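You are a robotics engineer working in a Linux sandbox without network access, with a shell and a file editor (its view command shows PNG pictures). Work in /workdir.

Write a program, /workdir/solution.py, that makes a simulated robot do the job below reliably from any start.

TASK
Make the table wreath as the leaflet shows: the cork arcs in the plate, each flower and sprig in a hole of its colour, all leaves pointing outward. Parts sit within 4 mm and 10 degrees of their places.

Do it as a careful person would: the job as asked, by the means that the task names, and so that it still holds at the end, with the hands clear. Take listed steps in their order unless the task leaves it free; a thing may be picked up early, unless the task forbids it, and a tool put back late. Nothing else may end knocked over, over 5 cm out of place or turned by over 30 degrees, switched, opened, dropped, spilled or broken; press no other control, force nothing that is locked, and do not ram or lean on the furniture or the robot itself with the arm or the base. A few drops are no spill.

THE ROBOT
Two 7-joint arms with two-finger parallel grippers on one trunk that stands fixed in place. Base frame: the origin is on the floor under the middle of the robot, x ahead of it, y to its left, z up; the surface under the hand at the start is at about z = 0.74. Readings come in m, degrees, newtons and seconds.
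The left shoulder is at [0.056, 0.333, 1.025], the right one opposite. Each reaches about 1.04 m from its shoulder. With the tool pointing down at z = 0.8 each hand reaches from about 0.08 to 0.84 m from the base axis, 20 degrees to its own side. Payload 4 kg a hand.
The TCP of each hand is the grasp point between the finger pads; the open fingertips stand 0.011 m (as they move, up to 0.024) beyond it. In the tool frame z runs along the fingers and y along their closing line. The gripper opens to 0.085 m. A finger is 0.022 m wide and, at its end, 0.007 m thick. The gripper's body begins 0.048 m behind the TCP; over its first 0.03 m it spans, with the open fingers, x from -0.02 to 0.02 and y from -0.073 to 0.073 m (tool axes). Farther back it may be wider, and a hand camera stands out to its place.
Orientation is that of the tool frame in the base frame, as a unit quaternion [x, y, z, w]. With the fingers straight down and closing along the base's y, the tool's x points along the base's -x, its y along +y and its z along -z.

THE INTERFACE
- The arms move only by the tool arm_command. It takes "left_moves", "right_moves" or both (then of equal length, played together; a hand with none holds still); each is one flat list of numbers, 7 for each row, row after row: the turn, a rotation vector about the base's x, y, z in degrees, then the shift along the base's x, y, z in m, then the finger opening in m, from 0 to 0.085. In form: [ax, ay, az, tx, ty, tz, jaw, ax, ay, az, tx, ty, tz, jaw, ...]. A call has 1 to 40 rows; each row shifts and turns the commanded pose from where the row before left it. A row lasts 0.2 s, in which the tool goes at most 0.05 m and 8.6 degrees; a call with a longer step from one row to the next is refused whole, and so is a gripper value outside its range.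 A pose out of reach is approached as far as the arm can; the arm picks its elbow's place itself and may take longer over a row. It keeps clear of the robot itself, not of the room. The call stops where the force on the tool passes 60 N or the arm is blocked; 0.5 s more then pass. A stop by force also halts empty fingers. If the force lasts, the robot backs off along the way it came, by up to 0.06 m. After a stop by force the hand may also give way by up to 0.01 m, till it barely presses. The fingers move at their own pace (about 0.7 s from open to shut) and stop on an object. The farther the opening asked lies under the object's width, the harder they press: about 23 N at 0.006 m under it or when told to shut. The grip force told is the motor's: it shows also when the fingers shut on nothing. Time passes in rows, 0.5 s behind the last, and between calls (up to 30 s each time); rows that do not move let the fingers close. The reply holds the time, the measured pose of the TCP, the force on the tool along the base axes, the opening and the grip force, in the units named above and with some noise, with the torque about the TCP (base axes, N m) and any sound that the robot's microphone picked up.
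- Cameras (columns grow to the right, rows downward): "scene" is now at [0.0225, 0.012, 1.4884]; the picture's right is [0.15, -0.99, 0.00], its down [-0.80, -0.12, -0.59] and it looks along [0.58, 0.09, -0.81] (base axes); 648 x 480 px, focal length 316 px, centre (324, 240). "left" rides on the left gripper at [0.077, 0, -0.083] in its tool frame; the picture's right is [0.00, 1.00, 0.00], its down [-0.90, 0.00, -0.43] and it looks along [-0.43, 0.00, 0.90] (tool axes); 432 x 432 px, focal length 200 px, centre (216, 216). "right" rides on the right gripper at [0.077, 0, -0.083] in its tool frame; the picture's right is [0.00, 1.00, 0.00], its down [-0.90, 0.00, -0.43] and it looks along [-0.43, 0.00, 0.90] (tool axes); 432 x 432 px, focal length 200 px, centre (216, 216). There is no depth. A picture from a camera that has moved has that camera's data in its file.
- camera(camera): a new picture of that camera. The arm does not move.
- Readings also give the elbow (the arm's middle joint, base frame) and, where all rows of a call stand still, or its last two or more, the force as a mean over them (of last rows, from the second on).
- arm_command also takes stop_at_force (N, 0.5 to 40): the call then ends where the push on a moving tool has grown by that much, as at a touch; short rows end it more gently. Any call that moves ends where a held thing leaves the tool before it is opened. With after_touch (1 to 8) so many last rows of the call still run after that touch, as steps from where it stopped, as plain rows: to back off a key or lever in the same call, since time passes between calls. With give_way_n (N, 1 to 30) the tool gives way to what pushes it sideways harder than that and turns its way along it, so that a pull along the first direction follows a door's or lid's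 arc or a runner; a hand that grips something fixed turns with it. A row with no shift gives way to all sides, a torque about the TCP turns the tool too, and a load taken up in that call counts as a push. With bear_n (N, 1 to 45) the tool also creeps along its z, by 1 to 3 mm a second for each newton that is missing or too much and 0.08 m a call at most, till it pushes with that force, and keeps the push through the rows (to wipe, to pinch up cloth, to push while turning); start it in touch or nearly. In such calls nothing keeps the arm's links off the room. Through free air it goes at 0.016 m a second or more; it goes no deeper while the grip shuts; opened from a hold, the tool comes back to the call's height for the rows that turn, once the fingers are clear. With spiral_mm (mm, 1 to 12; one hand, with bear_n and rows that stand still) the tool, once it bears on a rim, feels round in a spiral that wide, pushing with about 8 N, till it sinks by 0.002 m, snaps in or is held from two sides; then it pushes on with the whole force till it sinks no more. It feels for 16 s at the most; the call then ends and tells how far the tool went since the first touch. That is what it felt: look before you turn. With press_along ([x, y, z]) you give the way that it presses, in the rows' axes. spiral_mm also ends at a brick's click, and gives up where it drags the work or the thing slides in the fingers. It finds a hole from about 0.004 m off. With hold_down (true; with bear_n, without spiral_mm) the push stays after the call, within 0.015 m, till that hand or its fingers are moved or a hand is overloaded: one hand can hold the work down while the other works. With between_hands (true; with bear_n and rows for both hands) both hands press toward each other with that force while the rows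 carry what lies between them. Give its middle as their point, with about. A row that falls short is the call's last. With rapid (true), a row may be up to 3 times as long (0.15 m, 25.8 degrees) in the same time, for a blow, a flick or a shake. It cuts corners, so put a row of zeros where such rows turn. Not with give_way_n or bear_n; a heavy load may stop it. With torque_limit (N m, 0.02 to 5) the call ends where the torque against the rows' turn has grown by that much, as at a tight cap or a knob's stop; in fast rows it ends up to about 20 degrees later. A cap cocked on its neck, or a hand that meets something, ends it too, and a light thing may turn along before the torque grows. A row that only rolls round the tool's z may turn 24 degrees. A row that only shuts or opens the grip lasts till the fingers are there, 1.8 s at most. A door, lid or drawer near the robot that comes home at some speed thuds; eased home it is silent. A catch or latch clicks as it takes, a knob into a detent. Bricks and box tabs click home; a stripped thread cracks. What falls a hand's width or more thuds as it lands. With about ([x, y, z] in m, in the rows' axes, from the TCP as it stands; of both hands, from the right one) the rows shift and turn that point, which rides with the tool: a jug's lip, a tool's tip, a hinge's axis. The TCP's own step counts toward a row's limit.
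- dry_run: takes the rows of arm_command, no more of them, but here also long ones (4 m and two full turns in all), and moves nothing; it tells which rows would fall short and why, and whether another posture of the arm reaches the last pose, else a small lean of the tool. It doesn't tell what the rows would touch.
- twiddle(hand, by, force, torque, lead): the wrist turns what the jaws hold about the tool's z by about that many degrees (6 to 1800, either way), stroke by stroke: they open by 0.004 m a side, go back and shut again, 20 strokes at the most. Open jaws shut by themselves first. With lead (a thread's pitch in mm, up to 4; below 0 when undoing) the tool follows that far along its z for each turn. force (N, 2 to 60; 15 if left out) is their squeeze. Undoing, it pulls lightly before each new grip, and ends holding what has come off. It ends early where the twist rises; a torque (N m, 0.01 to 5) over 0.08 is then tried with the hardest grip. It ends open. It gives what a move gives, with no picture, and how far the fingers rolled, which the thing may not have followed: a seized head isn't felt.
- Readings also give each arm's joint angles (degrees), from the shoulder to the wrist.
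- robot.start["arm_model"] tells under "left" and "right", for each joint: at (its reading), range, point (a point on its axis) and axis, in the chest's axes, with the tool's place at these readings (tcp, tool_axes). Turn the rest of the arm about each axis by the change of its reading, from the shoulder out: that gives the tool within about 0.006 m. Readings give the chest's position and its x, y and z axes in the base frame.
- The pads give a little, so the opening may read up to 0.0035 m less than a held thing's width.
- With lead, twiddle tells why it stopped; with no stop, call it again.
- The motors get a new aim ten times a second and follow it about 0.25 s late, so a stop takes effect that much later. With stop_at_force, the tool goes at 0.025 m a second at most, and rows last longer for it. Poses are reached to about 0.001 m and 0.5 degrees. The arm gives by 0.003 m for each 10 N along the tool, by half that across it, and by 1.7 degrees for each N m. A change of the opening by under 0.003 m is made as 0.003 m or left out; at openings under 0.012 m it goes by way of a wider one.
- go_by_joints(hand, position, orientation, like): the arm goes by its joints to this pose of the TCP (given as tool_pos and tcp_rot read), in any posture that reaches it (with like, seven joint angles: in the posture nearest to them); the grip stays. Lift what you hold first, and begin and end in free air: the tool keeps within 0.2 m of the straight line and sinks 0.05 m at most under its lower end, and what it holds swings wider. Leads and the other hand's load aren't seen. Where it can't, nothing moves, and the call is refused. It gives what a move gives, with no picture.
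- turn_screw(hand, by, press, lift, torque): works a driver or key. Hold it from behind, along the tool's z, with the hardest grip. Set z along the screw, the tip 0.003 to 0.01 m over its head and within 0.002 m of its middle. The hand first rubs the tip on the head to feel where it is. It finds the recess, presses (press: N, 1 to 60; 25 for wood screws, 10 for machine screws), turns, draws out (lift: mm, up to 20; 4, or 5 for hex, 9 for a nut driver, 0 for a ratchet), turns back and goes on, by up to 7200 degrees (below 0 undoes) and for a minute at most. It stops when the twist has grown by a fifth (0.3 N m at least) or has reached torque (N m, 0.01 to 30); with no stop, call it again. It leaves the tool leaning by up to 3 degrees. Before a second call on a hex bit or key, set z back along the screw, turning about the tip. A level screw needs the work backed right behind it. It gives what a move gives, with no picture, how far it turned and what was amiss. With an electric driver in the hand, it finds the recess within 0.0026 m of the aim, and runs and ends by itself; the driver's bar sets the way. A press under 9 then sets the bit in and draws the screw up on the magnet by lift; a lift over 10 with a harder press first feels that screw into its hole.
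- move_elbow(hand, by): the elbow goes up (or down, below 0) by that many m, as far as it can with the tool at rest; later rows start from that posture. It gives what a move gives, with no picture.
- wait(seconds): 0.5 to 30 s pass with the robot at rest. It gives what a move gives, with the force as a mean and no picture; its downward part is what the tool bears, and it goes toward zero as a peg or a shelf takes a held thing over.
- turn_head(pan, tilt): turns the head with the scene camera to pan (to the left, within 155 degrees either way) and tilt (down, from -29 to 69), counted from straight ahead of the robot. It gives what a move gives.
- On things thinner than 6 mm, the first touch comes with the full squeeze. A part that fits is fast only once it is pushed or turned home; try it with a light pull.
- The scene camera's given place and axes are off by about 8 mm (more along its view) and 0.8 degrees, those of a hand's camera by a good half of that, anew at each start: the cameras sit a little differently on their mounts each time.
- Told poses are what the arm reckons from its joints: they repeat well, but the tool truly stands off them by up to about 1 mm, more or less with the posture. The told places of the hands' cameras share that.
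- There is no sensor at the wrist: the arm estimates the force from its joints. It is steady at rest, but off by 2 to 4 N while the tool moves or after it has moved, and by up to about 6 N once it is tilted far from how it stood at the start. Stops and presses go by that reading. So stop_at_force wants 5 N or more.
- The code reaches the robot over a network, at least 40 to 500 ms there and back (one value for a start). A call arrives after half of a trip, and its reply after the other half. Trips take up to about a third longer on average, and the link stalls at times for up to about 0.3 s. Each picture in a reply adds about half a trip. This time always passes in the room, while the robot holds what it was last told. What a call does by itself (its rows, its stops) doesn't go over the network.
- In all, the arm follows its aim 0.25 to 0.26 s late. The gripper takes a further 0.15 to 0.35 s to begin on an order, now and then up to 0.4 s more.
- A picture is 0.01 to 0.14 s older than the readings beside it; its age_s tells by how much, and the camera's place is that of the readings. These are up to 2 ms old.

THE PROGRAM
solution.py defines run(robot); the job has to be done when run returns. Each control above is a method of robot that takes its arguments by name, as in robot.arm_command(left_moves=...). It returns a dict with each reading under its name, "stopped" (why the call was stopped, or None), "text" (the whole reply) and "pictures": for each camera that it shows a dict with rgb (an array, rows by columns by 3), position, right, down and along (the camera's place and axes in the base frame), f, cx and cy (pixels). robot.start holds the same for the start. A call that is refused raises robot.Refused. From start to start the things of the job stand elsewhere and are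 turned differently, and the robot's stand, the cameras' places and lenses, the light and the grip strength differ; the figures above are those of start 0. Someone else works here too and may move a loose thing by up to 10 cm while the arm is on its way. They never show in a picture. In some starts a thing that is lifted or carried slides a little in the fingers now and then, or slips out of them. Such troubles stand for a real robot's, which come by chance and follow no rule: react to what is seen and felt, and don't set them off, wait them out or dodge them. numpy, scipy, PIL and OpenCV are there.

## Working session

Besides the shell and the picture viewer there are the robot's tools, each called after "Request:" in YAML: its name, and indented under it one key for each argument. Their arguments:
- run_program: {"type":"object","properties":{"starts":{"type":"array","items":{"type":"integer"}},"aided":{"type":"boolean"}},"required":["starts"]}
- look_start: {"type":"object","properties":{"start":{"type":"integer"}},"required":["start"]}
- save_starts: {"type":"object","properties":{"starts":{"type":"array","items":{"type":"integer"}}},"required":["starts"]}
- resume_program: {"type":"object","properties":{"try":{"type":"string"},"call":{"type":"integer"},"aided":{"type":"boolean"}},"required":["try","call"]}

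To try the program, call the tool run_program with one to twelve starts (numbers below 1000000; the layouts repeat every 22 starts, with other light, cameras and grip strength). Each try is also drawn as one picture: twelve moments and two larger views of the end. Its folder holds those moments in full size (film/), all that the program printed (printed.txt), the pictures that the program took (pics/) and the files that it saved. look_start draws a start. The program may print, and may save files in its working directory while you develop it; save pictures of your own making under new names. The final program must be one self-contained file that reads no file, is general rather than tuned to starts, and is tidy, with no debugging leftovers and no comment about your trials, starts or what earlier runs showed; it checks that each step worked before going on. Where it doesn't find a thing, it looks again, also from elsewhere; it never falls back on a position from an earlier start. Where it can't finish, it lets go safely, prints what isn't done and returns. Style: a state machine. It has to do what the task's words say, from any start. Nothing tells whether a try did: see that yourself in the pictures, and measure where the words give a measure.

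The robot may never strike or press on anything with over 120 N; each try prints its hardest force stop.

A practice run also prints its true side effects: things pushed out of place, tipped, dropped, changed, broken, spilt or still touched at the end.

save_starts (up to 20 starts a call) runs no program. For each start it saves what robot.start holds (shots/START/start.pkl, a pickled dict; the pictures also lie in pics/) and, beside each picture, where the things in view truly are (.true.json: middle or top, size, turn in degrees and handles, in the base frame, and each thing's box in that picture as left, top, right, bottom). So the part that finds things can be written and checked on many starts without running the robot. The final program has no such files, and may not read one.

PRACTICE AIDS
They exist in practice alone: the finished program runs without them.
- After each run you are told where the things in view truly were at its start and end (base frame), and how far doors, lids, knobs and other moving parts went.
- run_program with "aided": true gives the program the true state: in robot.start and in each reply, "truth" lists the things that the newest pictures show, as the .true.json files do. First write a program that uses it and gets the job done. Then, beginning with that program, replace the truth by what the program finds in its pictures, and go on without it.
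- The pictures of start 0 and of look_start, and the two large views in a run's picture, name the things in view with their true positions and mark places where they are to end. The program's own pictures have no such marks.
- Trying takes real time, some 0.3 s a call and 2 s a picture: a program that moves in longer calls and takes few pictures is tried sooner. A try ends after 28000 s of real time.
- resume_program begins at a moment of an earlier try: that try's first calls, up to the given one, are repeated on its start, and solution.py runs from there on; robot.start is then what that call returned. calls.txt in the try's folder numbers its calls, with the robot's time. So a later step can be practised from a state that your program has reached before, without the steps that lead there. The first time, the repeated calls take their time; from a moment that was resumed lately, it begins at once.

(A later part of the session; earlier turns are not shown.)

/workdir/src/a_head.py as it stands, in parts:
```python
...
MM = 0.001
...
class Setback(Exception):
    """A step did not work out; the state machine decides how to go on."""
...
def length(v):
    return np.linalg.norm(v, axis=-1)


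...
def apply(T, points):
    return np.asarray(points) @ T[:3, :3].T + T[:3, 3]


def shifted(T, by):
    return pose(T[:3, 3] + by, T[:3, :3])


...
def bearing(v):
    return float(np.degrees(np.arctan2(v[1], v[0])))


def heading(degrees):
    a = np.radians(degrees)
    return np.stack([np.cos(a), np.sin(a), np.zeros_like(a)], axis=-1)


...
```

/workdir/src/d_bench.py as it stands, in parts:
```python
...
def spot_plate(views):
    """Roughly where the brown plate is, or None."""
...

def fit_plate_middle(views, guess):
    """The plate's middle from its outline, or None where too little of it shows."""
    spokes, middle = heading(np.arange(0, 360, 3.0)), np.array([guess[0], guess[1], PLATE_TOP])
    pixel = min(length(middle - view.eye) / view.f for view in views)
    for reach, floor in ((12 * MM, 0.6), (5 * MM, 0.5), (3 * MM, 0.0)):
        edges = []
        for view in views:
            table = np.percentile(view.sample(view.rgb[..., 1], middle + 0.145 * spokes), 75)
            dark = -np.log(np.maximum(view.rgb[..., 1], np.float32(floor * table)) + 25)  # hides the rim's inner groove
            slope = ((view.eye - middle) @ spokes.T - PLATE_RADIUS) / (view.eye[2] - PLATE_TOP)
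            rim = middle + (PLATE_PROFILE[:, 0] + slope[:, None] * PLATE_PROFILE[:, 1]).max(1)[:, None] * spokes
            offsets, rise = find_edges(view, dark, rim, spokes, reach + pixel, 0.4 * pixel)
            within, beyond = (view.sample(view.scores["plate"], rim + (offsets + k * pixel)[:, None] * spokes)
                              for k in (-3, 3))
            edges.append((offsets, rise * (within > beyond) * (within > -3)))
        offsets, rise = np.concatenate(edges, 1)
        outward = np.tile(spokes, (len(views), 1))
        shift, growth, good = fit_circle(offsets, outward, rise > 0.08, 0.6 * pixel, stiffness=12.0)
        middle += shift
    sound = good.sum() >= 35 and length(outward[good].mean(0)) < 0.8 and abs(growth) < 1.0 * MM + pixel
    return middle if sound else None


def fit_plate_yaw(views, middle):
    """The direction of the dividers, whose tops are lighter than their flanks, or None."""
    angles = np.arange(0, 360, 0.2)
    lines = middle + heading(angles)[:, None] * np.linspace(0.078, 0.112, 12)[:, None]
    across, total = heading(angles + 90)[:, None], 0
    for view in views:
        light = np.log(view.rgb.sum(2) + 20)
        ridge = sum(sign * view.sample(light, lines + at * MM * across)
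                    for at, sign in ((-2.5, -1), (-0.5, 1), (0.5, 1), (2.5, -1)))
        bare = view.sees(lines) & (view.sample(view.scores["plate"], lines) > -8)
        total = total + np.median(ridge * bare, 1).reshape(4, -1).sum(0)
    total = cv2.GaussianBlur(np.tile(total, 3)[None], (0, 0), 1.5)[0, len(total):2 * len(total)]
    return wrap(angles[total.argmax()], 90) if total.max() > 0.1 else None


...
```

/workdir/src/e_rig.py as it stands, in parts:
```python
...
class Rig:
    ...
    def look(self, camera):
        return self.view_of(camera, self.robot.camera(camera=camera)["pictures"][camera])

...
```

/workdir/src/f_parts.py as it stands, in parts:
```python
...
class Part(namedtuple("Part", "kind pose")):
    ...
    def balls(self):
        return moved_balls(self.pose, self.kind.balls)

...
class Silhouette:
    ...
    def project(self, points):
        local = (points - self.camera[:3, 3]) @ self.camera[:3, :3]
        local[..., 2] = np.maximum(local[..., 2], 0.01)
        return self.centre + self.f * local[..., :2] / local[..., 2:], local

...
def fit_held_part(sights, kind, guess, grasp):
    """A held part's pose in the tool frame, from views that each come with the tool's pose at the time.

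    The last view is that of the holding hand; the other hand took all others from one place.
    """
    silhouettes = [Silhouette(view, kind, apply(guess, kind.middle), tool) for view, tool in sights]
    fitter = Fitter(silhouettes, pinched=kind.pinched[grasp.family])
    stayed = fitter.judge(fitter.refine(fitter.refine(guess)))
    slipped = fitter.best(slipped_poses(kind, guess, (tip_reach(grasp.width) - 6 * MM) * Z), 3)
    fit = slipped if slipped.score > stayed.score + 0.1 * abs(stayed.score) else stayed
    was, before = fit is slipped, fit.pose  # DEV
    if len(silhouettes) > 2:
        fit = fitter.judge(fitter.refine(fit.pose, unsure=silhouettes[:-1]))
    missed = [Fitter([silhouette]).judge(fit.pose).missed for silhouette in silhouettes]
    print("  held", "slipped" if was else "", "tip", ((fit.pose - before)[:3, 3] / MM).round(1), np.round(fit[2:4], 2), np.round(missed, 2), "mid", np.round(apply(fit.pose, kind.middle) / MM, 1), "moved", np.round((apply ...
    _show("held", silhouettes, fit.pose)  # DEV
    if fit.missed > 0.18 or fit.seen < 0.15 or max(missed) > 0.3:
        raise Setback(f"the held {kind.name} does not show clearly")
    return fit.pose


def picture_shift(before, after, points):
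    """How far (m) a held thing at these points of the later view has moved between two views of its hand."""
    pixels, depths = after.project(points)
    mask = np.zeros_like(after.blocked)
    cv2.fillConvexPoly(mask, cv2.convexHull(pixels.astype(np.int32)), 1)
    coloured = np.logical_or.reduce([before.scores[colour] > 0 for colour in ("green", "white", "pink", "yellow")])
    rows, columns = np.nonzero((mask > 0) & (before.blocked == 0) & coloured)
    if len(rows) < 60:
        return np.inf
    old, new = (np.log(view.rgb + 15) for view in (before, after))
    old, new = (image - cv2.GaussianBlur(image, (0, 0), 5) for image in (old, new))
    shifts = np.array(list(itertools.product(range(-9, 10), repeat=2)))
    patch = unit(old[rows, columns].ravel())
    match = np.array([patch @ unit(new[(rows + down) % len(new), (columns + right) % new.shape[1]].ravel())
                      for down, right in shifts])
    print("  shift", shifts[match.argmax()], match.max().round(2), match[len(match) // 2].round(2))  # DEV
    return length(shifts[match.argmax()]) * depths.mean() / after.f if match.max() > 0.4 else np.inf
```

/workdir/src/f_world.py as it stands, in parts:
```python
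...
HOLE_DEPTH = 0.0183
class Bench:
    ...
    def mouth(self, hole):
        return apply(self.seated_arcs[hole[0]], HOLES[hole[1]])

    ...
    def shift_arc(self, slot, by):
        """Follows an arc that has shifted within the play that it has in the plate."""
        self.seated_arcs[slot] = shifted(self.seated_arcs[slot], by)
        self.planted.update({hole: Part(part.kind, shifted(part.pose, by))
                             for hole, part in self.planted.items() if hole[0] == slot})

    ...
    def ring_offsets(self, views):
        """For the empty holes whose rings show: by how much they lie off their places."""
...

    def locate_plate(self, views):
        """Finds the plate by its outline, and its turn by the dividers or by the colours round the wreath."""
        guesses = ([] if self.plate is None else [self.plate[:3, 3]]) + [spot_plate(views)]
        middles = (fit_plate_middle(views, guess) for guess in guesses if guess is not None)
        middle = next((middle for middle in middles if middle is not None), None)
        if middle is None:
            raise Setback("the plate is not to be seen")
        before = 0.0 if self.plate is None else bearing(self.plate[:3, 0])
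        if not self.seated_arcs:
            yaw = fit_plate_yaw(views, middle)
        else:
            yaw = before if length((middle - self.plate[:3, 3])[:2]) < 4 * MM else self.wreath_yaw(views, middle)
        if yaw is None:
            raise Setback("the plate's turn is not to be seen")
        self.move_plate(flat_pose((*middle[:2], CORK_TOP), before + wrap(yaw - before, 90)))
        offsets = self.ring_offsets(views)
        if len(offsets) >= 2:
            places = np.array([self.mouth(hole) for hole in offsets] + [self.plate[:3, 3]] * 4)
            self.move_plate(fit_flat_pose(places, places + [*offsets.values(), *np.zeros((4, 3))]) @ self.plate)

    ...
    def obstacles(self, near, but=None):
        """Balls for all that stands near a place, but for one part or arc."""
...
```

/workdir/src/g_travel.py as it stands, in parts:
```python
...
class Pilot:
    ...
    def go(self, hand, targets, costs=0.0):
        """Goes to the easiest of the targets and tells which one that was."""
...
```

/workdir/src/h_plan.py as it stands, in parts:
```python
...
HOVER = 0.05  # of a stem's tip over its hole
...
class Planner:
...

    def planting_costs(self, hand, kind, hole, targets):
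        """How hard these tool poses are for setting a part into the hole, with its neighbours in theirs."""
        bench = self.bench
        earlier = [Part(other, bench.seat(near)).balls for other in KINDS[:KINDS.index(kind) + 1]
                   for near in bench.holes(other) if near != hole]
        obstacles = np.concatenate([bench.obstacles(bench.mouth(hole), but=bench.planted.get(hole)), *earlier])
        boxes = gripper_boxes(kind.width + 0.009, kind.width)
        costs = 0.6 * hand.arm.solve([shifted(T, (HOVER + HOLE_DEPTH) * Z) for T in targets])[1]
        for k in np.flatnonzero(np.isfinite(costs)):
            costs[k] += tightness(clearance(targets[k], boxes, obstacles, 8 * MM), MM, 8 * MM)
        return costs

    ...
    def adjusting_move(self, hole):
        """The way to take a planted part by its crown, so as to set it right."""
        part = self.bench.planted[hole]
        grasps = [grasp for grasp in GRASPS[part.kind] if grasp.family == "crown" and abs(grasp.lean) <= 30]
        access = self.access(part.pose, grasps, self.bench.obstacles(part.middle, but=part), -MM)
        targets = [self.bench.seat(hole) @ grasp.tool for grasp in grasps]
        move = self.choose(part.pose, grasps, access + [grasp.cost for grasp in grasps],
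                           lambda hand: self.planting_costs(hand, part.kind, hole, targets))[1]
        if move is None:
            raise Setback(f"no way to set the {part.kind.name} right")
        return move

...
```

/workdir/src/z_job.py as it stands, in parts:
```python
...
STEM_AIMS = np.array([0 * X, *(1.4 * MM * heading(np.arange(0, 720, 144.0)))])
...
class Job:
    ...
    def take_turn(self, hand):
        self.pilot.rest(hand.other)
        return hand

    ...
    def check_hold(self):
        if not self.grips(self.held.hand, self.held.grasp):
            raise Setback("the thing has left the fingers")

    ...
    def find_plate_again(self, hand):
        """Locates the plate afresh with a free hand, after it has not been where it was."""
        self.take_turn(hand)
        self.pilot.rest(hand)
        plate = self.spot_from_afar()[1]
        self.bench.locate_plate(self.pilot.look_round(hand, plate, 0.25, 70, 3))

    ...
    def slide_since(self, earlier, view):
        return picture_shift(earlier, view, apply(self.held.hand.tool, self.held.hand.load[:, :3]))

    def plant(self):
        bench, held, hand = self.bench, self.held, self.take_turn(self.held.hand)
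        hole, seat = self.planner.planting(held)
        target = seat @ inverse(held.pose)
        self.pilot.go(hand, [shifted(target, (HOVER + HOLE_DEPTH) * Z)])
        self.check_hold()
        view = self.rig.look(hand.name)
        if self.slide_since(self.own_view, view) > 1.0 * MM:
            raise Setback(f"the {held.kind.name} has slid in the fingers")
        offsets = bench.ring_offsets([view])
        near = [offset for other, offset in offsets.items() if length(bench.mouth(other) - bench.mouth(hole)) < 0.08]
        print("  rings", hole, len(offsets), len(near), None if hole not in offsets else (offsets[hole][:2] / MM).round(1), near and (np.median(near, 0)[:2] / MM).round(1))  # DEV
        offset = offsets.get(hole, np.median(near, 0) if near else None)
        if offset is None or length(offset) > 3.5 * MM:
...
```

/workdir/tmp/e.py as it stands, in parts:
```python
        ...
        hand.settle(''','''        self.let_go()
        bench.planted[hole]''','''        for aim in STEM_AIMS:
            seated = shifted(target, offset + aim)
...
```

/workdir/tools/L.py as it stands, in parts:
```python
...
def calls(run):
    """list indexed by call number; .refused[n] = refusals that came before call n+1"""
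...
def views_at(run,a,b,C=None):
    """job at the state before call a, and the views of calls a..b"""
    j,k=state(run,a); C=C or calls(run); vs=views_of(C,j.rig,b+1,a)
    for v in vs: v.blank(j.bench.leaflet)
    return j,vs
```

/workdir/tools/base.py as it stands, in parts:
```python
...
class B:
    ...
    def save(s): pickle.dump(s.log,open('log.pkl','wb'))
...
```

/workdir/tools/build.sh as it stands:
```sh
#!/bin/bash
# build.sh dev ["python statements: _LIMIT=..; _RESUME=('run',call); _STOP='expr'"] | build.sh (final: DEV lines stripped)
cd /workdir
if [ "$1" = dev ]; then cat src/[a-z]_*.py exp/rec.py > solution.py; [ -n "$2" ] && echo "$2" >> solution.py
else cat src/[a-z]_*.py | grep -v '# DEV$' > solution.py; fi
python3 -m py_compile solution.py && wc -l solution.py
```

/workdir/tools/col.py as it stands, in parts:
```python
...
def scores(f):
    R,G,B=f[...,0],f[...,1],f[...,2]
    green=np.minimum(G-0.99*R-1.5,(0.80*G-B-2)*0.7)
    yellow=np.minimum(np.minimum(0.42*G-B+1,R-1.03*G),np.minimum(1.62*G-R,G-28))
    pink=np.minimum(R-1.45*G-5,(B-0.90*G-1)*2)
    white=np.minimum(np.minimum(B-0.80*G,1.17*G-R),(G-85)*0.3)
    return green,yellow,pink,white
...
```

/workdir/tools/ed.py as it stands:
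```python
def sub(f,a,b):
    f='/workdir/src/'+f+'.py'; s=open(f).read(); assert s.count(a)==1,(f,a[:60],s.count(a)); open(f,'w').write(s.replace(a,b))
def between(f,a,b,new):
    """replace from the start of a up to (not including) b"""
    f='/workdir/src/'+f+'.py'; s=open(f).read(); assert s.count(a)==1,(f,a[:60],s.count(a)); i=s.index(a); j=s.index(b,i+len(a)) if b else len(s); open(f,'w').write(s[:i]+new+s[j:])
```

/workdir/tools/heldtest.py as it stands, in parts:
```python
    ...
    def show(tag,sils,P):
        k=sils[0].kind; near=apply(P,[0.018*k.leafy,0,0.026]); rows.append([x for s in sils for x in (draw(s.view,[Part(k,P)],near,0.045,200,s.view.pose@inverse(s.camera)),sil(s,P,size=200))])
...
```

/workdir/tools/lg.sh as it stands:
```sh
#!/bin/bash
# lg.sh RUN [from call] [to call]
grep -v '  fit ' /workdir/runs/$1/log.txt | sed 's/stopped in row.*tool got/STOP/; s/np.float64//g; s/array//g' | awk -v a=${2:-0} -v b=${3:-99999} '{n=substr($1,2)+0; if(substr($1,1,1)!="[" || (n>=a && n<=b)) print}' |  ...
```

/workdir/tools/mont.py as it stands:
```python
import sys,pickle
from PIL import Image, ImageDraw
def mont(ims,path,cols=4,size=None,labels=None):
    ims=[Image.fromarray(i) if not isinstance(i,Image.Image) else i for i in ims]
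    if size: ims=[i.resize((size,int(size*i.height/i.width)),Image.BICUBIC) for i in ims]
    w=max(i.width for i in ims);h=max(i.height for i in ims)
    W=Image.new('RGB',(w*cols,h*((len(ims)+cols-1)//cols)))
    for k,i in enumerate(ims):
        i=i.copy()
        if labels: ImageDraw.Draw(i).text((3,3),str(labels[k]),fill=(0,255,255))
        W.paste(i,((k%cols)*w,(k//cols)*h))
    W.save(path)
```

```bash
cd /workdir && python3 tools/heldtest.py 018_start13 "[374,382]"; cp tmp/a.png tmp/b.png;  python3 tools/heldtest.py 018_start15 "[353]"; cp tmp/a.png tmp/c.png; python3 tools/heldtest.py 018_start16 "[317,325]"; python3 -c "
from PIL import Image; import numpy as np
Image.fromarray(np.vstack([np.array(Image.open('tmp/%s.png'%k)) for k in 'bca'])).save('tmp/a.png')"
```

```text
374 spri crown  aside -0.11
  held  tip [ 0.  -0.1  0. ] [0.38 0.15] [0.03 0.31 0.06 0.15] mid [ 0.8 -0.2 16.8] moved [0.4 0.  0.4] [-0.1  0.3  1.3]
     REJECT
382 spri crown  aside -0.19
  held  tip [-0.  -0.1 -0.1] [0.37 0.15] [0.04 0.3  0.08 0.14] mid [ 0.5 -0.1 16.6] moved [0.2 0.1 0.1] [-0.1  0.7  1.8]
     REJECT
353 spri crown  aside -0.49
  held  tip [ 0.  -0.2 -0.1] [0.4  0.14] [0.04 0.33 0.07 0.12] mid [-2.4 -0.2 16.8] moved [-2.5 -0.2 -0.1] [-0.1  0.1  1.1]
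     REJECT
317 spri crown  aside -0.8
  held  tip [ 0.6 -0.3  0.1] [0.41 0.14] [0.1  0.08 0.3  0.12] mid [-2.4 -0.1 17.9] moved [-2.2 -0.7  1.2] [-0.6  1.8  0.3]
     REJECT
325 spri crown  aside -0.83
  held  tip [-0.1 -0.4  0. ] [0.37 0.14] [0.03 0.31 0.07 0.13] mid [-1.9 -0.2 18.3] moved [-1.8 -0.8  1.5] [-0.1  1.   0.6]
     REJECT
```

View /workdir/tmp/a.png

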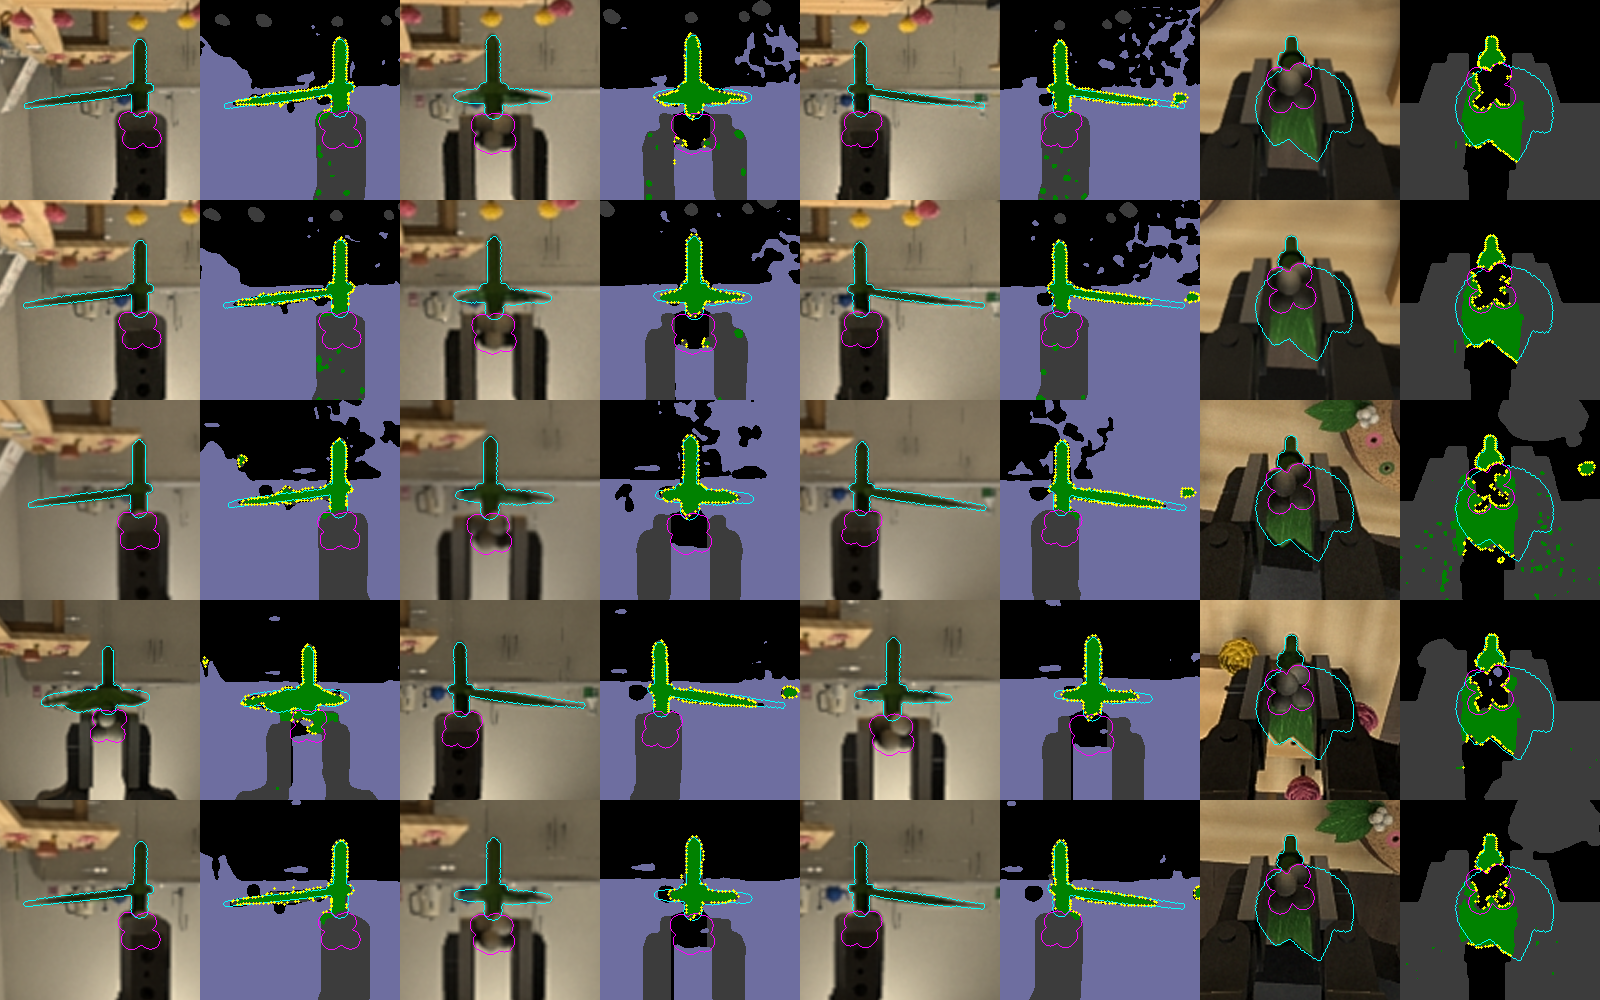

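```bash
cd /workdir && python3 - <<'E'
import re,glob,numpy as np
rows=[]
for f in glob.glob('runs/01[678]_start*/log.txt'):
    for l in open(f):
        m=re.search(r'held .*tip \[.*?\] \[(.*?)\] \[(.*?)\] mid',l)
        if m: a=list(map(float,m[1].split())); b=list(map(float,m[2].split())); rows.append((max(b),a,b,f[5:16],l[:6]))
rows.sort(reverse=True)
print(len(rows))
for r in rows[:22]: print(r)
print(np.percentile([r[1][1] for r in rows],[50,90,99,100]))
E
sed -n 110,382p src/f_parts.py
```

```text
295
(0.33, [0.4, 0.14], [0.04, 0.33, 0.07, 0.12], '018_start15', '[353 t')
(0.31, [0.38, 0.15], [0.03, 0.31, 0.06, 0.15], '018_start13', '[374 t')
(0.31, [0.37, 0.14], [0.03, 0.31, 0.07, 0.13], '018_start16', '[325 t')
(0.3, [0.41, 0.14], [0.1, 0.08, 0.3, 0.12], '018_start16', '[317 t')
(0.3, [0.37, 0.15], [0.04, 0.3, 0.08, 0.14], '018_start13', '[382 t')
(0.29, [0.39, 0.13], [0.03, 0.29, 0.09, 0.11], '018_start16', '[493 t')
(0.29, [0.38, 0.14], [0.04, 0.29, 0.06, 0.15], '018_start13', '[390 t')
(0.28, [0.42, 0.13], [0.04, 0.28, 0.08, 0.11], '018_start15', '[454 t')
(0.28, [0.42, 0.11], [0.03, 0.28, 0.04, 0.09], '018_start8/', '[327 t')
(0.28, [0.41, 0.12], [0.04, 0.28, 0.04, 0.1], '018_start8/', '[469 t')
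(0.28, [0.4, 0.15], [0.11, 0.07, 0.28, 0.14], '018_start9/', '[276 t')
(0.28, [0.39, 0.13], [0.03, 0.28, 0.07, 0.12], '018_start9/', '[327 t')
(0.27, [0.41, 0.12], [0.1, 0.27, 0.06, 0.1], '018_start12', '[415 t')
(0.27, [0.41, 0.12], [0.02, 0.27, 0.04, 0.12], '018_start17', '[302 t')
(0.27, [0.4, 0.12], [0.05, 0.04, 0.27, 0.12], '018_start12', '[205 t')
(0.27, [0.4, 0.11], [0.03, 0.27, 0.05, 0.1], '018_start12', '[246 t')
(0.27, [0.36, 0.13], [0.05, 0.27, 0.03, 0.14], '018_start12', '[465 t')
(0.26, [0.44, 0.11], [0.07, 0.04, 0.26, 0.09], '018_start4/', '[367 t')
(0.26, [0.4, 0.13], [0.05, 0.26, 0.04, 0.14], '018_start13', '[289 t')
(0.25, [0.43, 0.11], [0.02, 0.25, 0.01, 0.12], '018_start1/', '[447 t')
(0.25, [0.42, 0.12], [0.02, 0.25, 0.02, 0.12], '018_start1/', '[400 t')
(0.25, [0.39, 0.13], [0.06, 0.25, 0.07, 0.13], '018_start6/', '[436 t')
[0.05   0.11   0.1406 0.15  ]
        self.camera = inverse(carrier) @ view.pose
        reach = int(min(200, (0.085 if kind.leafy else 0.065) * view.f / depth))
        corner = np.round(pixel).astype(int) - reach
        self.f, self.centre = self.ZOOM * view.f, self.ZOOM * (view.centre - corner)
        zoom = self.ZOOM * np.column_stack([np.eye(2), -corner])

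        def cut(image, outside):
            return cv2.warpAffine(image, zoom, (2 * self.ZOOM * reach,) * 2, borderValue=outside)

        rgb = cut(view.rgb, 0)
        shown = {colour: solid(cut(view.scores[colour], -9) > 0) for colour in ("green", "pink", "yellow", kind.colour)}
        shown["green"] = matted(shown["green"], rgb)
        cover = (cut(view.blocked, 1) > 0) | shown["green"] | shown["pink"] | shown["yellow"]
        if not kind.leafy:
            light = rgb[..., 0].copy()
            cover |= light < 0.5 * cv2.morphologyEx(light, cv2.MORPH_CLOSE, np.ones((1 + reach // 3,) * 2))
        self.strays, self.slopes, self.support, self.outlines = [], [], [], []
        for own in (shown["green"], shown[kind.colour]):
            stray = signed_distance(cv2.morphologyEx(np.uint8(cover | own), cv2.MORPH_CLOSE, np.ones((5, 5))))
            slope = np.dstack([cv2.Sobel(stray, cv2.CV_32F, *order, ksize=5) / 128 for order in ((1, 0), (0, 1))])
            points = np.argwhere((signed_distance(own) == -0.5) & (stray > -1.5))[::3, ::-1].astype(np.float32)
            self.strays.append(stray)
            self.slopes.append(slope)
            self.support.append(cv2.GaussianBlur(own - np.float32(stray > 0), (0, 0), 1.5))
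            self.outlines.append(points + 0.5 * unit(sample(slope, points)) if len(points) else points)

    def project(self, points):
        local = (points - self.camera[:3, 3]) @ self.camera[:3, :3]
        local[..., 2] = np.maximum(local[..., 2], 0.01)
        return self.centre + self.f * local[..., :2] / local[..., 2:], local

    def at_berries(self, pixels, poses):
        """Whether pixels lie where the berries of sprigs at these poses may hide what is green."""
        middle, local = self.project((poses[..., :3, :3] @ self.kind.middle + poses[..., :3, 3])[..., None, :])
        return self.kind.leafy & (length(pixels - middle) < 11.5 * MM * self.f / local[..., 2])

    def agreement(self, poses, points, chosen):
        """For the chosen balls at these places: 1 on their own colour, -1 on the background, else 0."""
        pixels, green = self.project(points)[0], self.kind.green[chosen]
        values = np.empty(pixels.shape[:-1], np.float32)
        for image, group in zip(self.support, (green, ~green)):
            values[..., group] = sample(image, pixels[..., group, :])
        return np.where(green & self.at_berries(pixels, poses), np.maximum(values, 0), values)

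    def overlap(self, T, points, visible):
        """For green and crown, the areas (mm^2) that the balls cover: in all, of their colour, of the background."""
        pixels, local = self.project(points)
        radii = self.kind.balls[:, 3] * self.f / local[:, 2]
        areas = []
        for image, group in zip(self.support, (self.kind.green, ~self.kind.green)):
            drawn = np.zeros(image.shape, np.uint8)
            for (u, v), radius in zip(np.clip(pixels, -1e3, 3e3)[group & visible], radii[group & visible]):
                cv2.circle(drawn, (int(8 * u), int(8 * v)), int(8 * radius), 1, -1, shift=3)
            if (group & visible & self.kind.on_leaf).sum() > 3:
                gap = np.ones((1 + 2 * int(1.6 * radii[self.kind.on_leaf].max()),) * 2)
                drawn = cv2.morphologyEx(drawn, cv2.MORPH_CLOSE, gap)
            values = image[drawn > 0]
            excused = self.at_berries(np.argwhere(drawn)[:, ::-1], T) & group[0]
            areas.append([len(values), values[values > 0].sum(), -values[(values < 0) & ~excused].sum()])
        return np.array(areas) * (local[:, 2].mean() / self.f / MM) ** 2

    def misfit(self, T, points, visible):
        """By how far balls and outlines miss each other (m), and the slopes of that for a shift and a turn."""
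        pixels, local = self.project(points)
        scale = local[:, 2] / self.f
        radii = self.kind.balls[:, 3] / scale
        balls, misses, normals = [], [], []
        for k, members in enumerate((np.flatnonzero(self.kind.green), np.flatnonzero(~self.kind.green))):
            strays = sample(self.strays[k], pixels[members], -99.0) + radii[members] - 0.7
            out = (strays > 0) & visible[members] & ~(self.at_berries(pixels[members], T) & (k == 0))
            outline = self.outlines[k][~(self.at_berries(self.outlines[k], T) & (k == 0))]
            apart = np.hypot(*(pixels[members].T[:, None] - outline.T[..., None])) - radii[members]
            nearest, gap = members[apart.argmin(1)], apart.min(1)
            near = gap * scale[nearest] < 7 * MM
            balls += [members[out], nearest[near]]
            misses += [strays[out], gap[near]]
            normals += [sample(self.slopes[k], pixels[members])[out], unit(pixels[nearest] - outline)[near]]
        balls, misses, normals = (np.concatenate(items) for items in (balls, misses, normals))
        deeper = -(normals * local[balls, :2]).sum(1) / local[balls, 2]
        pushes = np.column_stack([normals, deeper]) @ self.camera[:3, :3].T
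        sharp = self.kind.green[balls] | self.kind.leafy
        twists = np.cross(points[balls] - apply(T, self.kind.middle), pushes) * sharp[:, None]
        return misses * scale[balls], np.column_stack([pushes, twists]), self.weight * np.where(sharp, 1.0, 0.4)


Fit = namedtuple("Fit", "pose score seen missed")


class Fitter:
    """Finds the pose of a part from silhouettes.

    `bench` hides and bears a part that is not held; `pinched` are the points of a held one that lie between the pads.
    """

    def __init__(self, silhouettes, bench=None, pinched=np.zeros((0, 3))):
        self.silhouettes, self.kind, self.bench, self.pinched = silhouettes, silhouettes[0].kind, bench, pinched

    def visible(self, silhouette, points):
        return ~self.bench.hides(points, silhouette.view.eye) if self.bench else np.ones(points.shape[:-1], bool)

    def likelihood(self, poses, points, chosen=slice(None)):
        """A bonus for standing upright, less a penalty for floating or for sinking into something hard."""
        if not self.bench:
            return 0.0
        sunk, afloat = self.bench.footing(poses, points, self.kind.balls[chosen])
        upright = poses[..., 2, 2] > np.cos(np.radians(8))
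        return (25.0 if self.kind.leafy else 60.0) * upright - 15 * sunk / MM - 5 * afloat / MM

    def glance(self, poses):
        """Rough scores for many poses."""
        kind = self.kind
        chosen = np.arange(0, len(kind.balls), 3 if len(poses) > 500 else 1)
        points = kind.balls[chosen, :3] @ poses[:, :3, :3].transpose(0, 2, 1) + poses[:, None, :3, 3]
        score = 0
        for silhouette in self.silhouettes:
            values = silhouette.agreement(poses, points, chosen) * self.visible(silhouette, points)
            facing = np.abs((unit(silhouette.camera[:3, 3] - poses[:, :3, 3]) * poses[:, :3, 2]).sum(1, keepdims=True))
            shown = np.where(kind.on_leaf[chosen], np.maximum(facing, 0.15), np.sqrt(1.1 - facing ** 2))
            score = score + (values * np.where(kind.green[chosen], shown, 1)) @ kind.areas[chosen]
        return score * len(kind.balls) / len(chosen) / len(self.silhouettes) + self.likelihood(poses, points, chosen)

    def judge(self, T):
        points = apply(T, self.kind.balls[:, :3])
        areas = np.average([s.overlap(T, points, self.visible(s, points)) for s in self.silhouettes], 0,
                           [s.weight ** 2 for s in self.silhouettes])
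        total, seen, missed = areas.sum(0)
        score = (areas[:, 1] - areas[:, 2]) @ ((1, 1.5) if self.kind.leafy else (2, 0.5))
        return Fit(T, score + self.likelihood(T, points), seen / max(total, 1), missed / max(total, 1))

    def own_share(self, T, others):
        """The share of what speaks for the pose T that the balls of other parts do not account for."""
        points, own, total = apply(T, self.kind.balls[:, :3]), 0.0, 1e-6
        for silhouette in self.silhouettes:
            support = np.maximum(silhouette.agreement(T, points, slice(None)), 0) * self.kind.areas
            theirs, local = silhouette.project(others[:, :3])
            gaps = cdist(silhouette.project(points)[0], theirs) - (others[:, 3] + 3 * MM) * silhouette.f / local[:, 2]
            own += support[gaps.min(1, initial=1) > 0].sum()
            total += support.sum()
        return own / total

    def refine(self, T, unsure=()):
        """The nearby pose that fits best.  A flower that stands, and so hides its stem, is kept upright.

        The `unsure` silhouettes come from one camera at rest, whose sideways error is fitted along with the pose.
        """
        stands = self.bench and not self.kind.leafy and T[2, 2] > 0.9999
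        damping = np.diag([0.3] * 3 + [1e4 if stands else 0.3 * 0.02 ** 2] * 3 + [1.5])
        aside = 0.0
        for tolerance in np.maximum(np.geomspace(3 * MM, 0.3 * MM, 15), 0.5 * MM):
            points, pivot = apply(T, self.kind.balls[:, :3]), apply(T, self.kind.middle)
            terms = [s.misfit(T, points, self.visible(s, points)) for s in self.silhouettes]
            sideways = [-term[1][:, :3] @ s.camera[:3, 0] * (s in unsure) for s, term in zip(self.silhouettes, terms)]
            misses, slopes, weights = (np.concatenate(items) for items in zip(*terms))
            slopes = np.column_stack([slopes, np.concatenate(sideways)])
            weights = weights / (1 + (misses / tolerance) ** 2)
            for point in apply(T, self.pinched):
                misses, weights = np.append(misses, point[1]), np.append(weights, 15.0)
                slopes = np.vstack([slopes, [*Y, *np.cross(point - pivot, Y), 0]])
            pull = slopes.T @ (weights * misses) + damping[6] * aside
            step = -np.linalg.solve(slopes.T * weights @ slopes + damping, pull)
            spin = Rotation.from_rotvec(step[3:6]).as_matrix()
            T = pose(pivot + step[:3] + spin @ (T[:3, 3] - pivot), spin @ T[:3, :3])
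            aside += step[6]
            for silhouette in unsure:
                silhouette.camera = silhouette.camera @ pose(step[6] * X)
        if unsure: print("  aside", round(aside / MM, 2))  # DEV
        return T

    def best(self, guesses, tries=4):
        """Refines the most likely of the guesses that differ from each other, and keeps the best."""
        guesses = np.asarray(guesses)
        score = self.glance(guesses)
        marks = guesses @ np.array([[0, 0, 0, 1], [0.05 * self.kind.leafy, 0, 0.03, 1]]).T
        refined = []
        while len(refined) < tries and np.isfinite(score.max()):
            k = score.argmax()
            refined.append(self.refine(guesses[k]))
            score[np.abs(marks - marks[k]).max((1, 2)) < 0.016] = -np.inf
        return max(map(self.judge, refined), key=lambda fit: fit.score)


def all_turns(kind):
    """Orientations that leave none that the kind of part can have far away."""
    k = np.arange(160) + 0.5
    ups = heading(137.508 * k) * np.sqrt(1 - (1 - k / 80) ** 2)[:, None] + np.outer(1 - k / 80, Z)
    spins = [turn(Z, angle) for angle in range(0, 360, 18 if kind.leafy else 360)]
    return np.array([frame(up, np.cross(up, (0.6, 0.7, 0.1))) @ spin for up in [Z, *ups] for spin in spins])


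TURNS = {kind: all_turns(kind) for kind in KINDS}


def poses_about(kind, middle, turns):
    poses = np.tile(np.eye(4), (len(turns), 1, 1))
    poses[:, :3, :3], poses[:, :3, 3] = turns, middle - turns @ kind.middle
    return poses


def crown_evidence(view, kind):
    """A picture that is near 1 in the middle of patches of the crown's colour and size."""
    blur = 0.3 * kind.width * view.f / (view.eye[2] - TABLE)
    mask, green = (np.float32(view.scores[colour] > 0) for colour in (kind.colour, "green"))
    evidence = cv2.GaussianBlur(mask, (0, 0), blur)
    if not kind.leafy:
        return np.clip(1.3 * evidence, 0, 1)
    berries = np.clip(2.5 * (evidence - 1.2 * cv2.GaussianBlur(mask, (0, 0), 3.5 * blur)), 0, 1)
    return np.maximum(berries * np.clip(30 * cv2.GaussianBlur(green, (0, 0), 3 * blur), 0, 1), 0.25 * green)


def find_crowns(views, kind, xs, ys, least):
    """The places over that stretch of the table where the views agree on a crown, the surest first."""
    images = [crown_evidence(view, kind) for view in views]
    grids = np.array([level_grid(xs, ys, z) for z in TABLE + np.arange(0.008, 0.066, 0.005)])
    means, counts = np.array([mosaic(views, images, grid) for grid in grids]).transpose(1, 0, 2, 3)
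    score = means * np.minimum(counts, 1) * np.where(counts < 2, 0.6, 1)
    crowns = []
    while score.max() > least and len(crowns) < 30:
        peak = grids.reshape(-1, 3)[score.argmax()]
        around = length((grids[0] - peak)[..., :2])
        weights = np.maximum(score - 0.85 * score.max(), 0) * (around < 0.5 * kind.width)
        crowns.append((grids * weights[..., None]).sum((0, 1, 2)) / weights.sum())
        score[:, around < 0.85 * kind.width] = 0
    return crowns


def silhouettes_of(views, kind, crown):
    """Silhouettes from the views that show a crown at that place best."""
    margin = 0.015 * np.array([X, -X, Y, -Y])
    views = [view for view in views if view.sees(crown + margin).sum() >= 2]
    views.sort(key=lambda view: length(view.eye - crown) / view.sees(crown + 3 * margin).mean().clip(0.3))
    return [Silhouette(view, kind, crown) for view in views[:4]]


def levelled(kind, T):
    """A flower's pose, spun about its stem so that its y axis is level."""
    return T if kind.leafy else pose(T[:3, 3], frame(T[:3, 2], np.cross(Z, T[:3, 2]) + 1e-6 * Y))


def find_parts(views, kind, bench, xs, ys, least):
    """All parts of a kind that the views show over that stretch of the table, the surest first."""
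    crowns, beyond = find_crowns(views, kind, xs, ys, least), []
    for part in (part for part in bench.loose_parts if part.kind is kind):
        if not (xs[0] < part.middle[0] < xs[-1] and ys[0] < part.middle[1] < ys[-1]):
            beyond.append(part)
        elif all(length(part.middle - crown) > 6 * MM for crown in crowns):
            crowns.append(part.middle)
    fits = []
    for crown in crowns:
        silhouettes = silhouettes_of(views, kind, crown)
        if silhouettes and not bench.is_planted(kind, crown):
            fitter = Fitter(silhouettes, bench)
            fits.append((fitter.best(poses_about(kind, crown, TURNS[kind])), fitter))
    parts = []
    for fit, fitter in sorted(fits, key=lambda pair: -pair[0].score * max(pair[0].seen - pair[0].missed, 0) ** 3):
        part = Part(kind, levelled(kind, fit.pose))
        others = [other.balls for other in [*parts, *beyond, *bench.planted.values()]
                  if length(other.middle - part.middle) < 0.15]
        share = fitter.own_share(fit.pose, np.concatenate([np.zeros((0, 4)), *others]))
        sunk, afloat = bench.footing(part.pose, part.balls[:, :3], kind.balls)
        on_wreath = length((part.centre - bench.plate[:3, 3])[:2]) < PLATE_RADIUS + 0.02
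        print("  fit", kind.name, part.middle.round(3), np.round(fit[1:], 2), round(part.tilt), "own", round(share, 2), "sunk", round(sunk / MM), "afloat", round(afloat / MM))  # DEV
        if fit.seen > max(0.3, 1.25 * fit.missed) and share > 0.5 and sunk < 0.01 and afloat < 0.005 + 0.03 * on_wreath:
            parts.append(part)
    return parts


def slipped_poses(kind, T, grip):
    """Poses, in the tool frame, that a part at T may have after sliding about the point `grip`."""
    spins = [pose(axes=turn(Z, angle)) for angle in ((-40, -20, 0, 20, 40) if kind.leafy else (0,))]
    return [pose(grip + dx * X + dz * Z, turn(Y, swing)) @ pose(-grip) @ T @ spin for spin in spins
            for swing in (0, -12, 12, -25, 25, -45, 45, -70, 70) for dx in (0, -0.006, 0.006) for dz in (0, 0.006)]
```

```bash
cd /workdir && python3 - <<'E'
import sys; sys.path.insert(0,'tools')
from ed import *
sub('f_parts','if fit.missed > 0.18 or fit.seen < 0.15 or max(missed) > 0.3:','if fit.missed > 0.22 or fit.seen < 0.15 or max(missed) > 0.42:')
sub('f_parts','''def picture_shift(before, after, points):
    """How far (m) a held thing at these points of the later view has moved between two views of its hand."""
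    pixels, depths = after.project(points)
''','''def picture_shift(before, after, part):
    """How far (m) a held part, given as it is in the later view, has moved between two views of its hand."""
    pixels, depths = after.project(part.balls[:, :3])
''')
sub('f_parts','''    coloured = np.logical_or.reduce([before.scores[colour] > 0 for colour in ("green", "white", "pink", "yellow")])
''','''    coloured = (before.scores[part.kind.colour] > 0) | (before.scores[part.kind.hole] > 0)
''')
sub('f_parts','if match.max() > 0.4 else np.inf','if match.max() > 0.3 else np.inf')
sub('z_job','''        return picture_shift(earlier, view, apply(self.held.hand.tool, self.held.hand.load[:, :3]))
''','''        return picture_shift(earlier, view, Part(self.held.kind, self.held.hand.tool @ self.held.pose))
''')
sub('d_bench','''def fit_plate_middle(views, guess):
    """The plate's middle from its outline, or None where too little of it shows."""''','''def fit_plate_middle(views, guess, least):
    """The plate's middle from its outline, or None where less than `least` points of it show."""''')
sub('d_bench','sound = good.sum() >= 35 and','sound = good.sum() >= least and')
sub('f_world','middles = (fit_plate_middle(views, guess) for guess in guesses if guess is not None)','middles = (fit_plate_middle(views, guess, 35 - len(self.planted)) for guess in guesses if guess is not None)')
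sub('f_world','''    def locate_plate(self, views):''','''    def hole_offset(self, view, hole):
        """By how much the hole lies off its place, by its own ring or else by those near it; None where none shows."""
        offsets = self.ring_offsets([view])
        near = [offset for other, offset in offsets.items() if length(self.mouth(other) - self.mouth(hole)) < 0.08]
        print("  rings", hole, len(offsets), len(near), None if hole not in offsets else (offsets[hole][:2] / MM).round(1), near and (np.median(near, 0)[:2] / MM).round(1))  # DEV
        return offsets.get(hole, np.median(near, 0) if near else None)

    def locate_plate(self, views):''')
between('z_job','''        self.pilot.go(hand, [shifted(target, (HOVER + HOLE_DEPTH) * Z)])
        self.check_hold()''','''        for aim in STEM_AIMS:''','''        hover = shifted(target, (HOVER + HOLE_DEPTH) * Z)
        self.pilot.go(hand, [hover])
        self.check_hold()
        view = self.rig.look(hand.name)
        if self.slide_since(self.own_view, view) > 1.0 * MM:
            raise Setback(f"the {held.kind.name} has slid in the fingers")
        offset = bench.hole_offset(view, hole)
        if offset is None:
            backward = -0.045 * heading(bearing(hover[:3, 0]) + np.array([0, -35, 35]))
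            self.pilot.go(hand, [shifted(hover, back + 0.01 * Z) for back in backward], np.array([0, 3, 3]))
            offset = bench.hole_offset(self.rig.look(hand.name), hole)
            self.pilot.go(hand, [hover])
        if offset is None or length(offset) > 3.5 * MM:
            before = bench.mouth(hole)
            self.find_plate_again(hand.other)
            offset = bench.mouth(hole) - before
            if length(offset) > 2 * MM:
                raise Setback("the plate was not where it had been")
            self.pilot.go(self.take_turn(hand), [hover])
        else:
            bench.shift_arc(hole[0], offset)
''')
sub('h_plan','def planting_costs(self, hand, kind, hole, targets):','def planting_costs(self, hand, kind, hole, targets, least=MM):')
sub('h_plan','obstacles, 8 * MM), MM, 8 * MM)','obstacles, 8 * MM), least, 8 * MM)')
sub('h_plan','self.bench.obstacles(part.middle, but=part), -MM)','self.bench.obstacles(part.middle, but=part), -4 * MM)')
sub('h_plan','self.planting_costs(hand, part.kind, hole, targets))[1]','self.planting_costs(hand, part.kind, hole, targets, -4 * MM))[1]')
E
cat > tmp/p.py <<'E'
import sys; sys.path.insert(0,'tools')
from L import *
import L
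src=open('src/d_bench.py').read()
a=src.index('def fit_plate_middle'); b=src.index('def fit_plate_yaw')
exec(src[a:b].replace("return middle if sound else None","return middle, good.sum(), length(outward[good].mean(0)), growth, pixel"),L.__dict__)
C=calls('018_start4')
for a,b in ((821,825),(1060,1072)):
    j,vs=views_at('018_start4',a,b,C); P=j.bench.plate[:3,3]
    for d in (0.008,0.015,0.025,0.04,0.06,0.1):
        out=[]
        for az in range(0,360,45):
            m,n,bias,g,px=L.fit_plate_middle(vs,P+d*heading(az),0)
            out.append('%d/%d%s'%(length((m-P)[:2])/MM,n,'*' if n>=19 and bias<0.8 and abs(g)<MM+px else ''))
        print(d,out)
    print(spot_plate(vs),P)
E
python3 tmp/p.py; ls runs/018_start1/state_* | tail -5; W=150 tools/lg.sh 018_start1 900 | grep -v 'File\|^  \| fit \|lead\|yaws\|aside' | grep -v 'examine' | head -30
```

```text
0.008 ['0/30*', '0/29*', '0/29*', '0/30*', '0/30*', '0/29*', '0/29*', '0/30*']
0.015 ['0/30*', '0/29*', '6/16', '0/28*', '0/31*', '0/31*', '0/30*', '0/31*']
0.025 ['23/8', '28/15', '29/12', '27/12', '30/14', '22/12', '19/9', '24/9']
0.04 ['44/11', '41/31', '41/9', '41/17', '44/22', '48/19', '40/14', '42/21']
0.06 ['62/17', '53/16', '54/11', '50/18', '55/11', '50/20', '57/14', '57/11']
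0.1 ['97/9', '102/10', '93/7', '101/5', '100/13', '100/7', '100/6', '96/8']
[ 0.466 -0.032  0.756] [ 0.4734 -0.0319  0.772 ]
0.008 ['0/80*', '0/80*', '0/81*', '0/81*', '0/81*', '0/82*', '0/80*', '0/80*']
0.015 ['0/80*', '0/80*', '0/84*', '0/82*', '2/40*', '0/79*', '0/80*', '0/80*']
0.025 ['21/24*', '28/19*', '22/26*', '30/15', '20/17', '27/12', '26/25*', '23/17']
0.04 ['43/36', '42/38', '41/37', '44/36', '40/39*', '46/39', '42/31', '44/25*']
0.06 ['51/35', '58/18', '51/31', '55/20', '49/42', '51/41*', '60/16', '58/27*']
0.1 ['104/13', '95/11', '101/13', '97/8', '97/13', '98/13', '97/14', '106/12']
[ 0.466 -0.024  0.756] [ 0.4736 -0.032   0.772 ]
runs/018_start1/state_0852.pkl
runs/018_start1/state_0905.pkl
runs/018_start1/state_0918.pkl
runs/018_start1/state_0932.pkl
runs/018_start1/state_0946.pkl
[901 t2088 r1946]   shift [-1  0] 0.8 0.73
[901 t2088 r1946]   over -1.2 None slide 0.6 lateral [0.4 0.1 1.2] [0. 0. 0.]
[903 t2091 r1950] check_planted
[905 t2093 r1951] review
[918 t2128 r1978] adjust
[918 t2128 r1978] adjust: no way to set the sprig right
[918 t2128 r1978] review
[932 t2172 r2008] adjust
[932 t2172 r2008] adjust: no way to set the sprig right
[932 t2172 r2008] review
[946 t2215 r2039] finish
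[947 t2224 r2042] Not done: 1 part(s) awry
[947 t2224 r2042] END {'go_by_joints': (296, 741), 'camera': (272, 182), 'arm_command': (379, 456)} cpu 259
```

```bash
cd /workdir && python3 - <<'E'
import sys; sys.path.insert(0,'tools')
from ed import *
sub('d_bench','''def fit_plate_middle(views, guess, least):
    """The plate's middle from its outline, or None where less than `least` points of it show."""''','''def fit_plate_middle(views, guess):
    """The plate's middle from its outline, and how many points of the outline speak for it."""''')
sub('d_bench','sound = good.sum() >= least and','sound = good.any() and')
sub('d_bench','return middle if sound else None','return middle, good.sum() * sound')
between('f_world','        middles = (fit_plate_middle','''            raise Setback("the plate is not to be seen")''','''        fits = [fit_plate_middle(views, guess) for guess in guesses if guess is not None]
        middle, support = max(fits, key=lambda fit: fit[1], default=(None, 0))
        if support < 35 - len(self.planted):
''')
E
tools/build.sh dev "_LIMIT=1500; _RESUME=('018_start1',918); _PREP='job.adjustments.clear()'"
```

```text
2380 solution.py
```

Request:
resume_program:
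  try: "018_start1"
  call: 918
  aided: true

```text
start 1: the program ran to its end; ended at 2242 s after 46 calls; force stops 0; side effects: none; picture: runs/019_start1/film.png
truly, at the start (base frame, m): wreath plate middle [0.501, -0.011, 0.748], turned 178.0 degrees; cork arc middle [0.453, 0.208, 0.752], turned -2.0 degrees; cork arc middle [0.665, 0.17, 0.752], turned 0.0 degrees; cork arc middle [0.464, -0.218, 0.752], turned 171.0 degrees; cork arc middle [0.734, -0.228, 0.752], turned 168.0 degrees; paper rose middle [0.754, 0.263, 0.765], turned 84.0 degrees; paper buttercup middle [0.497, 0.435, 0.765], turned -52.0 degrees; paper buttercup middle [0.665, 0.241, 0.765], turned 0.0 degrees; paper rose middle [0.4, 0.304, 0.765], turned -152.0 degrees; paper buttercup middle [0.734, 0.416, 0.765], turned -71.0 degrees; paper rose middle [0.599, 0.238, 0.765], turned -11.0 degrees; paper rose middle [0.638, 0.432, 0.765], turned 134.0 degrees; paper buttercup middle [0.696, -0.048, 0.765], turned 14.0 degrees; leaf sprig middle [0.457, -0.326, 0.768], turned 90.0 degrees; leaf sprig middle [0.532, -0.446, 0.761], turned -168.0 degrees; leaf sprig middle [0.391, -0.426, 0.761], turned 72.0 degrees
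truly, at the end (base frame, m): wreath plate middle [0.501, -0.011, 0.748], turned 178.0 degrees; cork arc middle [0.44, -0.07, 0.76], turned 133.0 degrees; cork arc middle [0.443, 0.051, 0.76], turned 43.0 degrees; cork arc middle [0.559, -0.074, 0.76], turned -137.0 degrees; cork arc middle [0.565, 0.047, 0.76], turned -48.0 degrees; paper rose middle [0.422, -0.062, 0.778], turned 19.0 degrees; paper buttercup middle [0.41, 0.01, 0.778], turned -106.0 degrees; paper buttercup middle [0.525, 0.081, 0.778], turned 80.0 degrees; paper rose middle [0.452, 0.069, 0.778], turned 69.0 degrees; paper buttercup middle [0.592, -0.033, 0.778], turned 159.0 degrees; paper rose middle [0.583, 0.038, 0.778], turned 20.0 degrees; paper rose middle [0.55, -0.092, 0.778], turned -33.0 degrees; paper buttercup middle [0.481, -0.104, 0.778], turned 59.0 degrees; leaf sprig middle [0.521, -0.133, 0.775], turned -79.0 degrees; leaf sprig middle [0.575, 0.089, 0.776], turned 55.0 degrees; leaf sprig middle [0.381, -0.033, 0.775], turned -168.0 degrees
[964] The wreath is made. real 81
```

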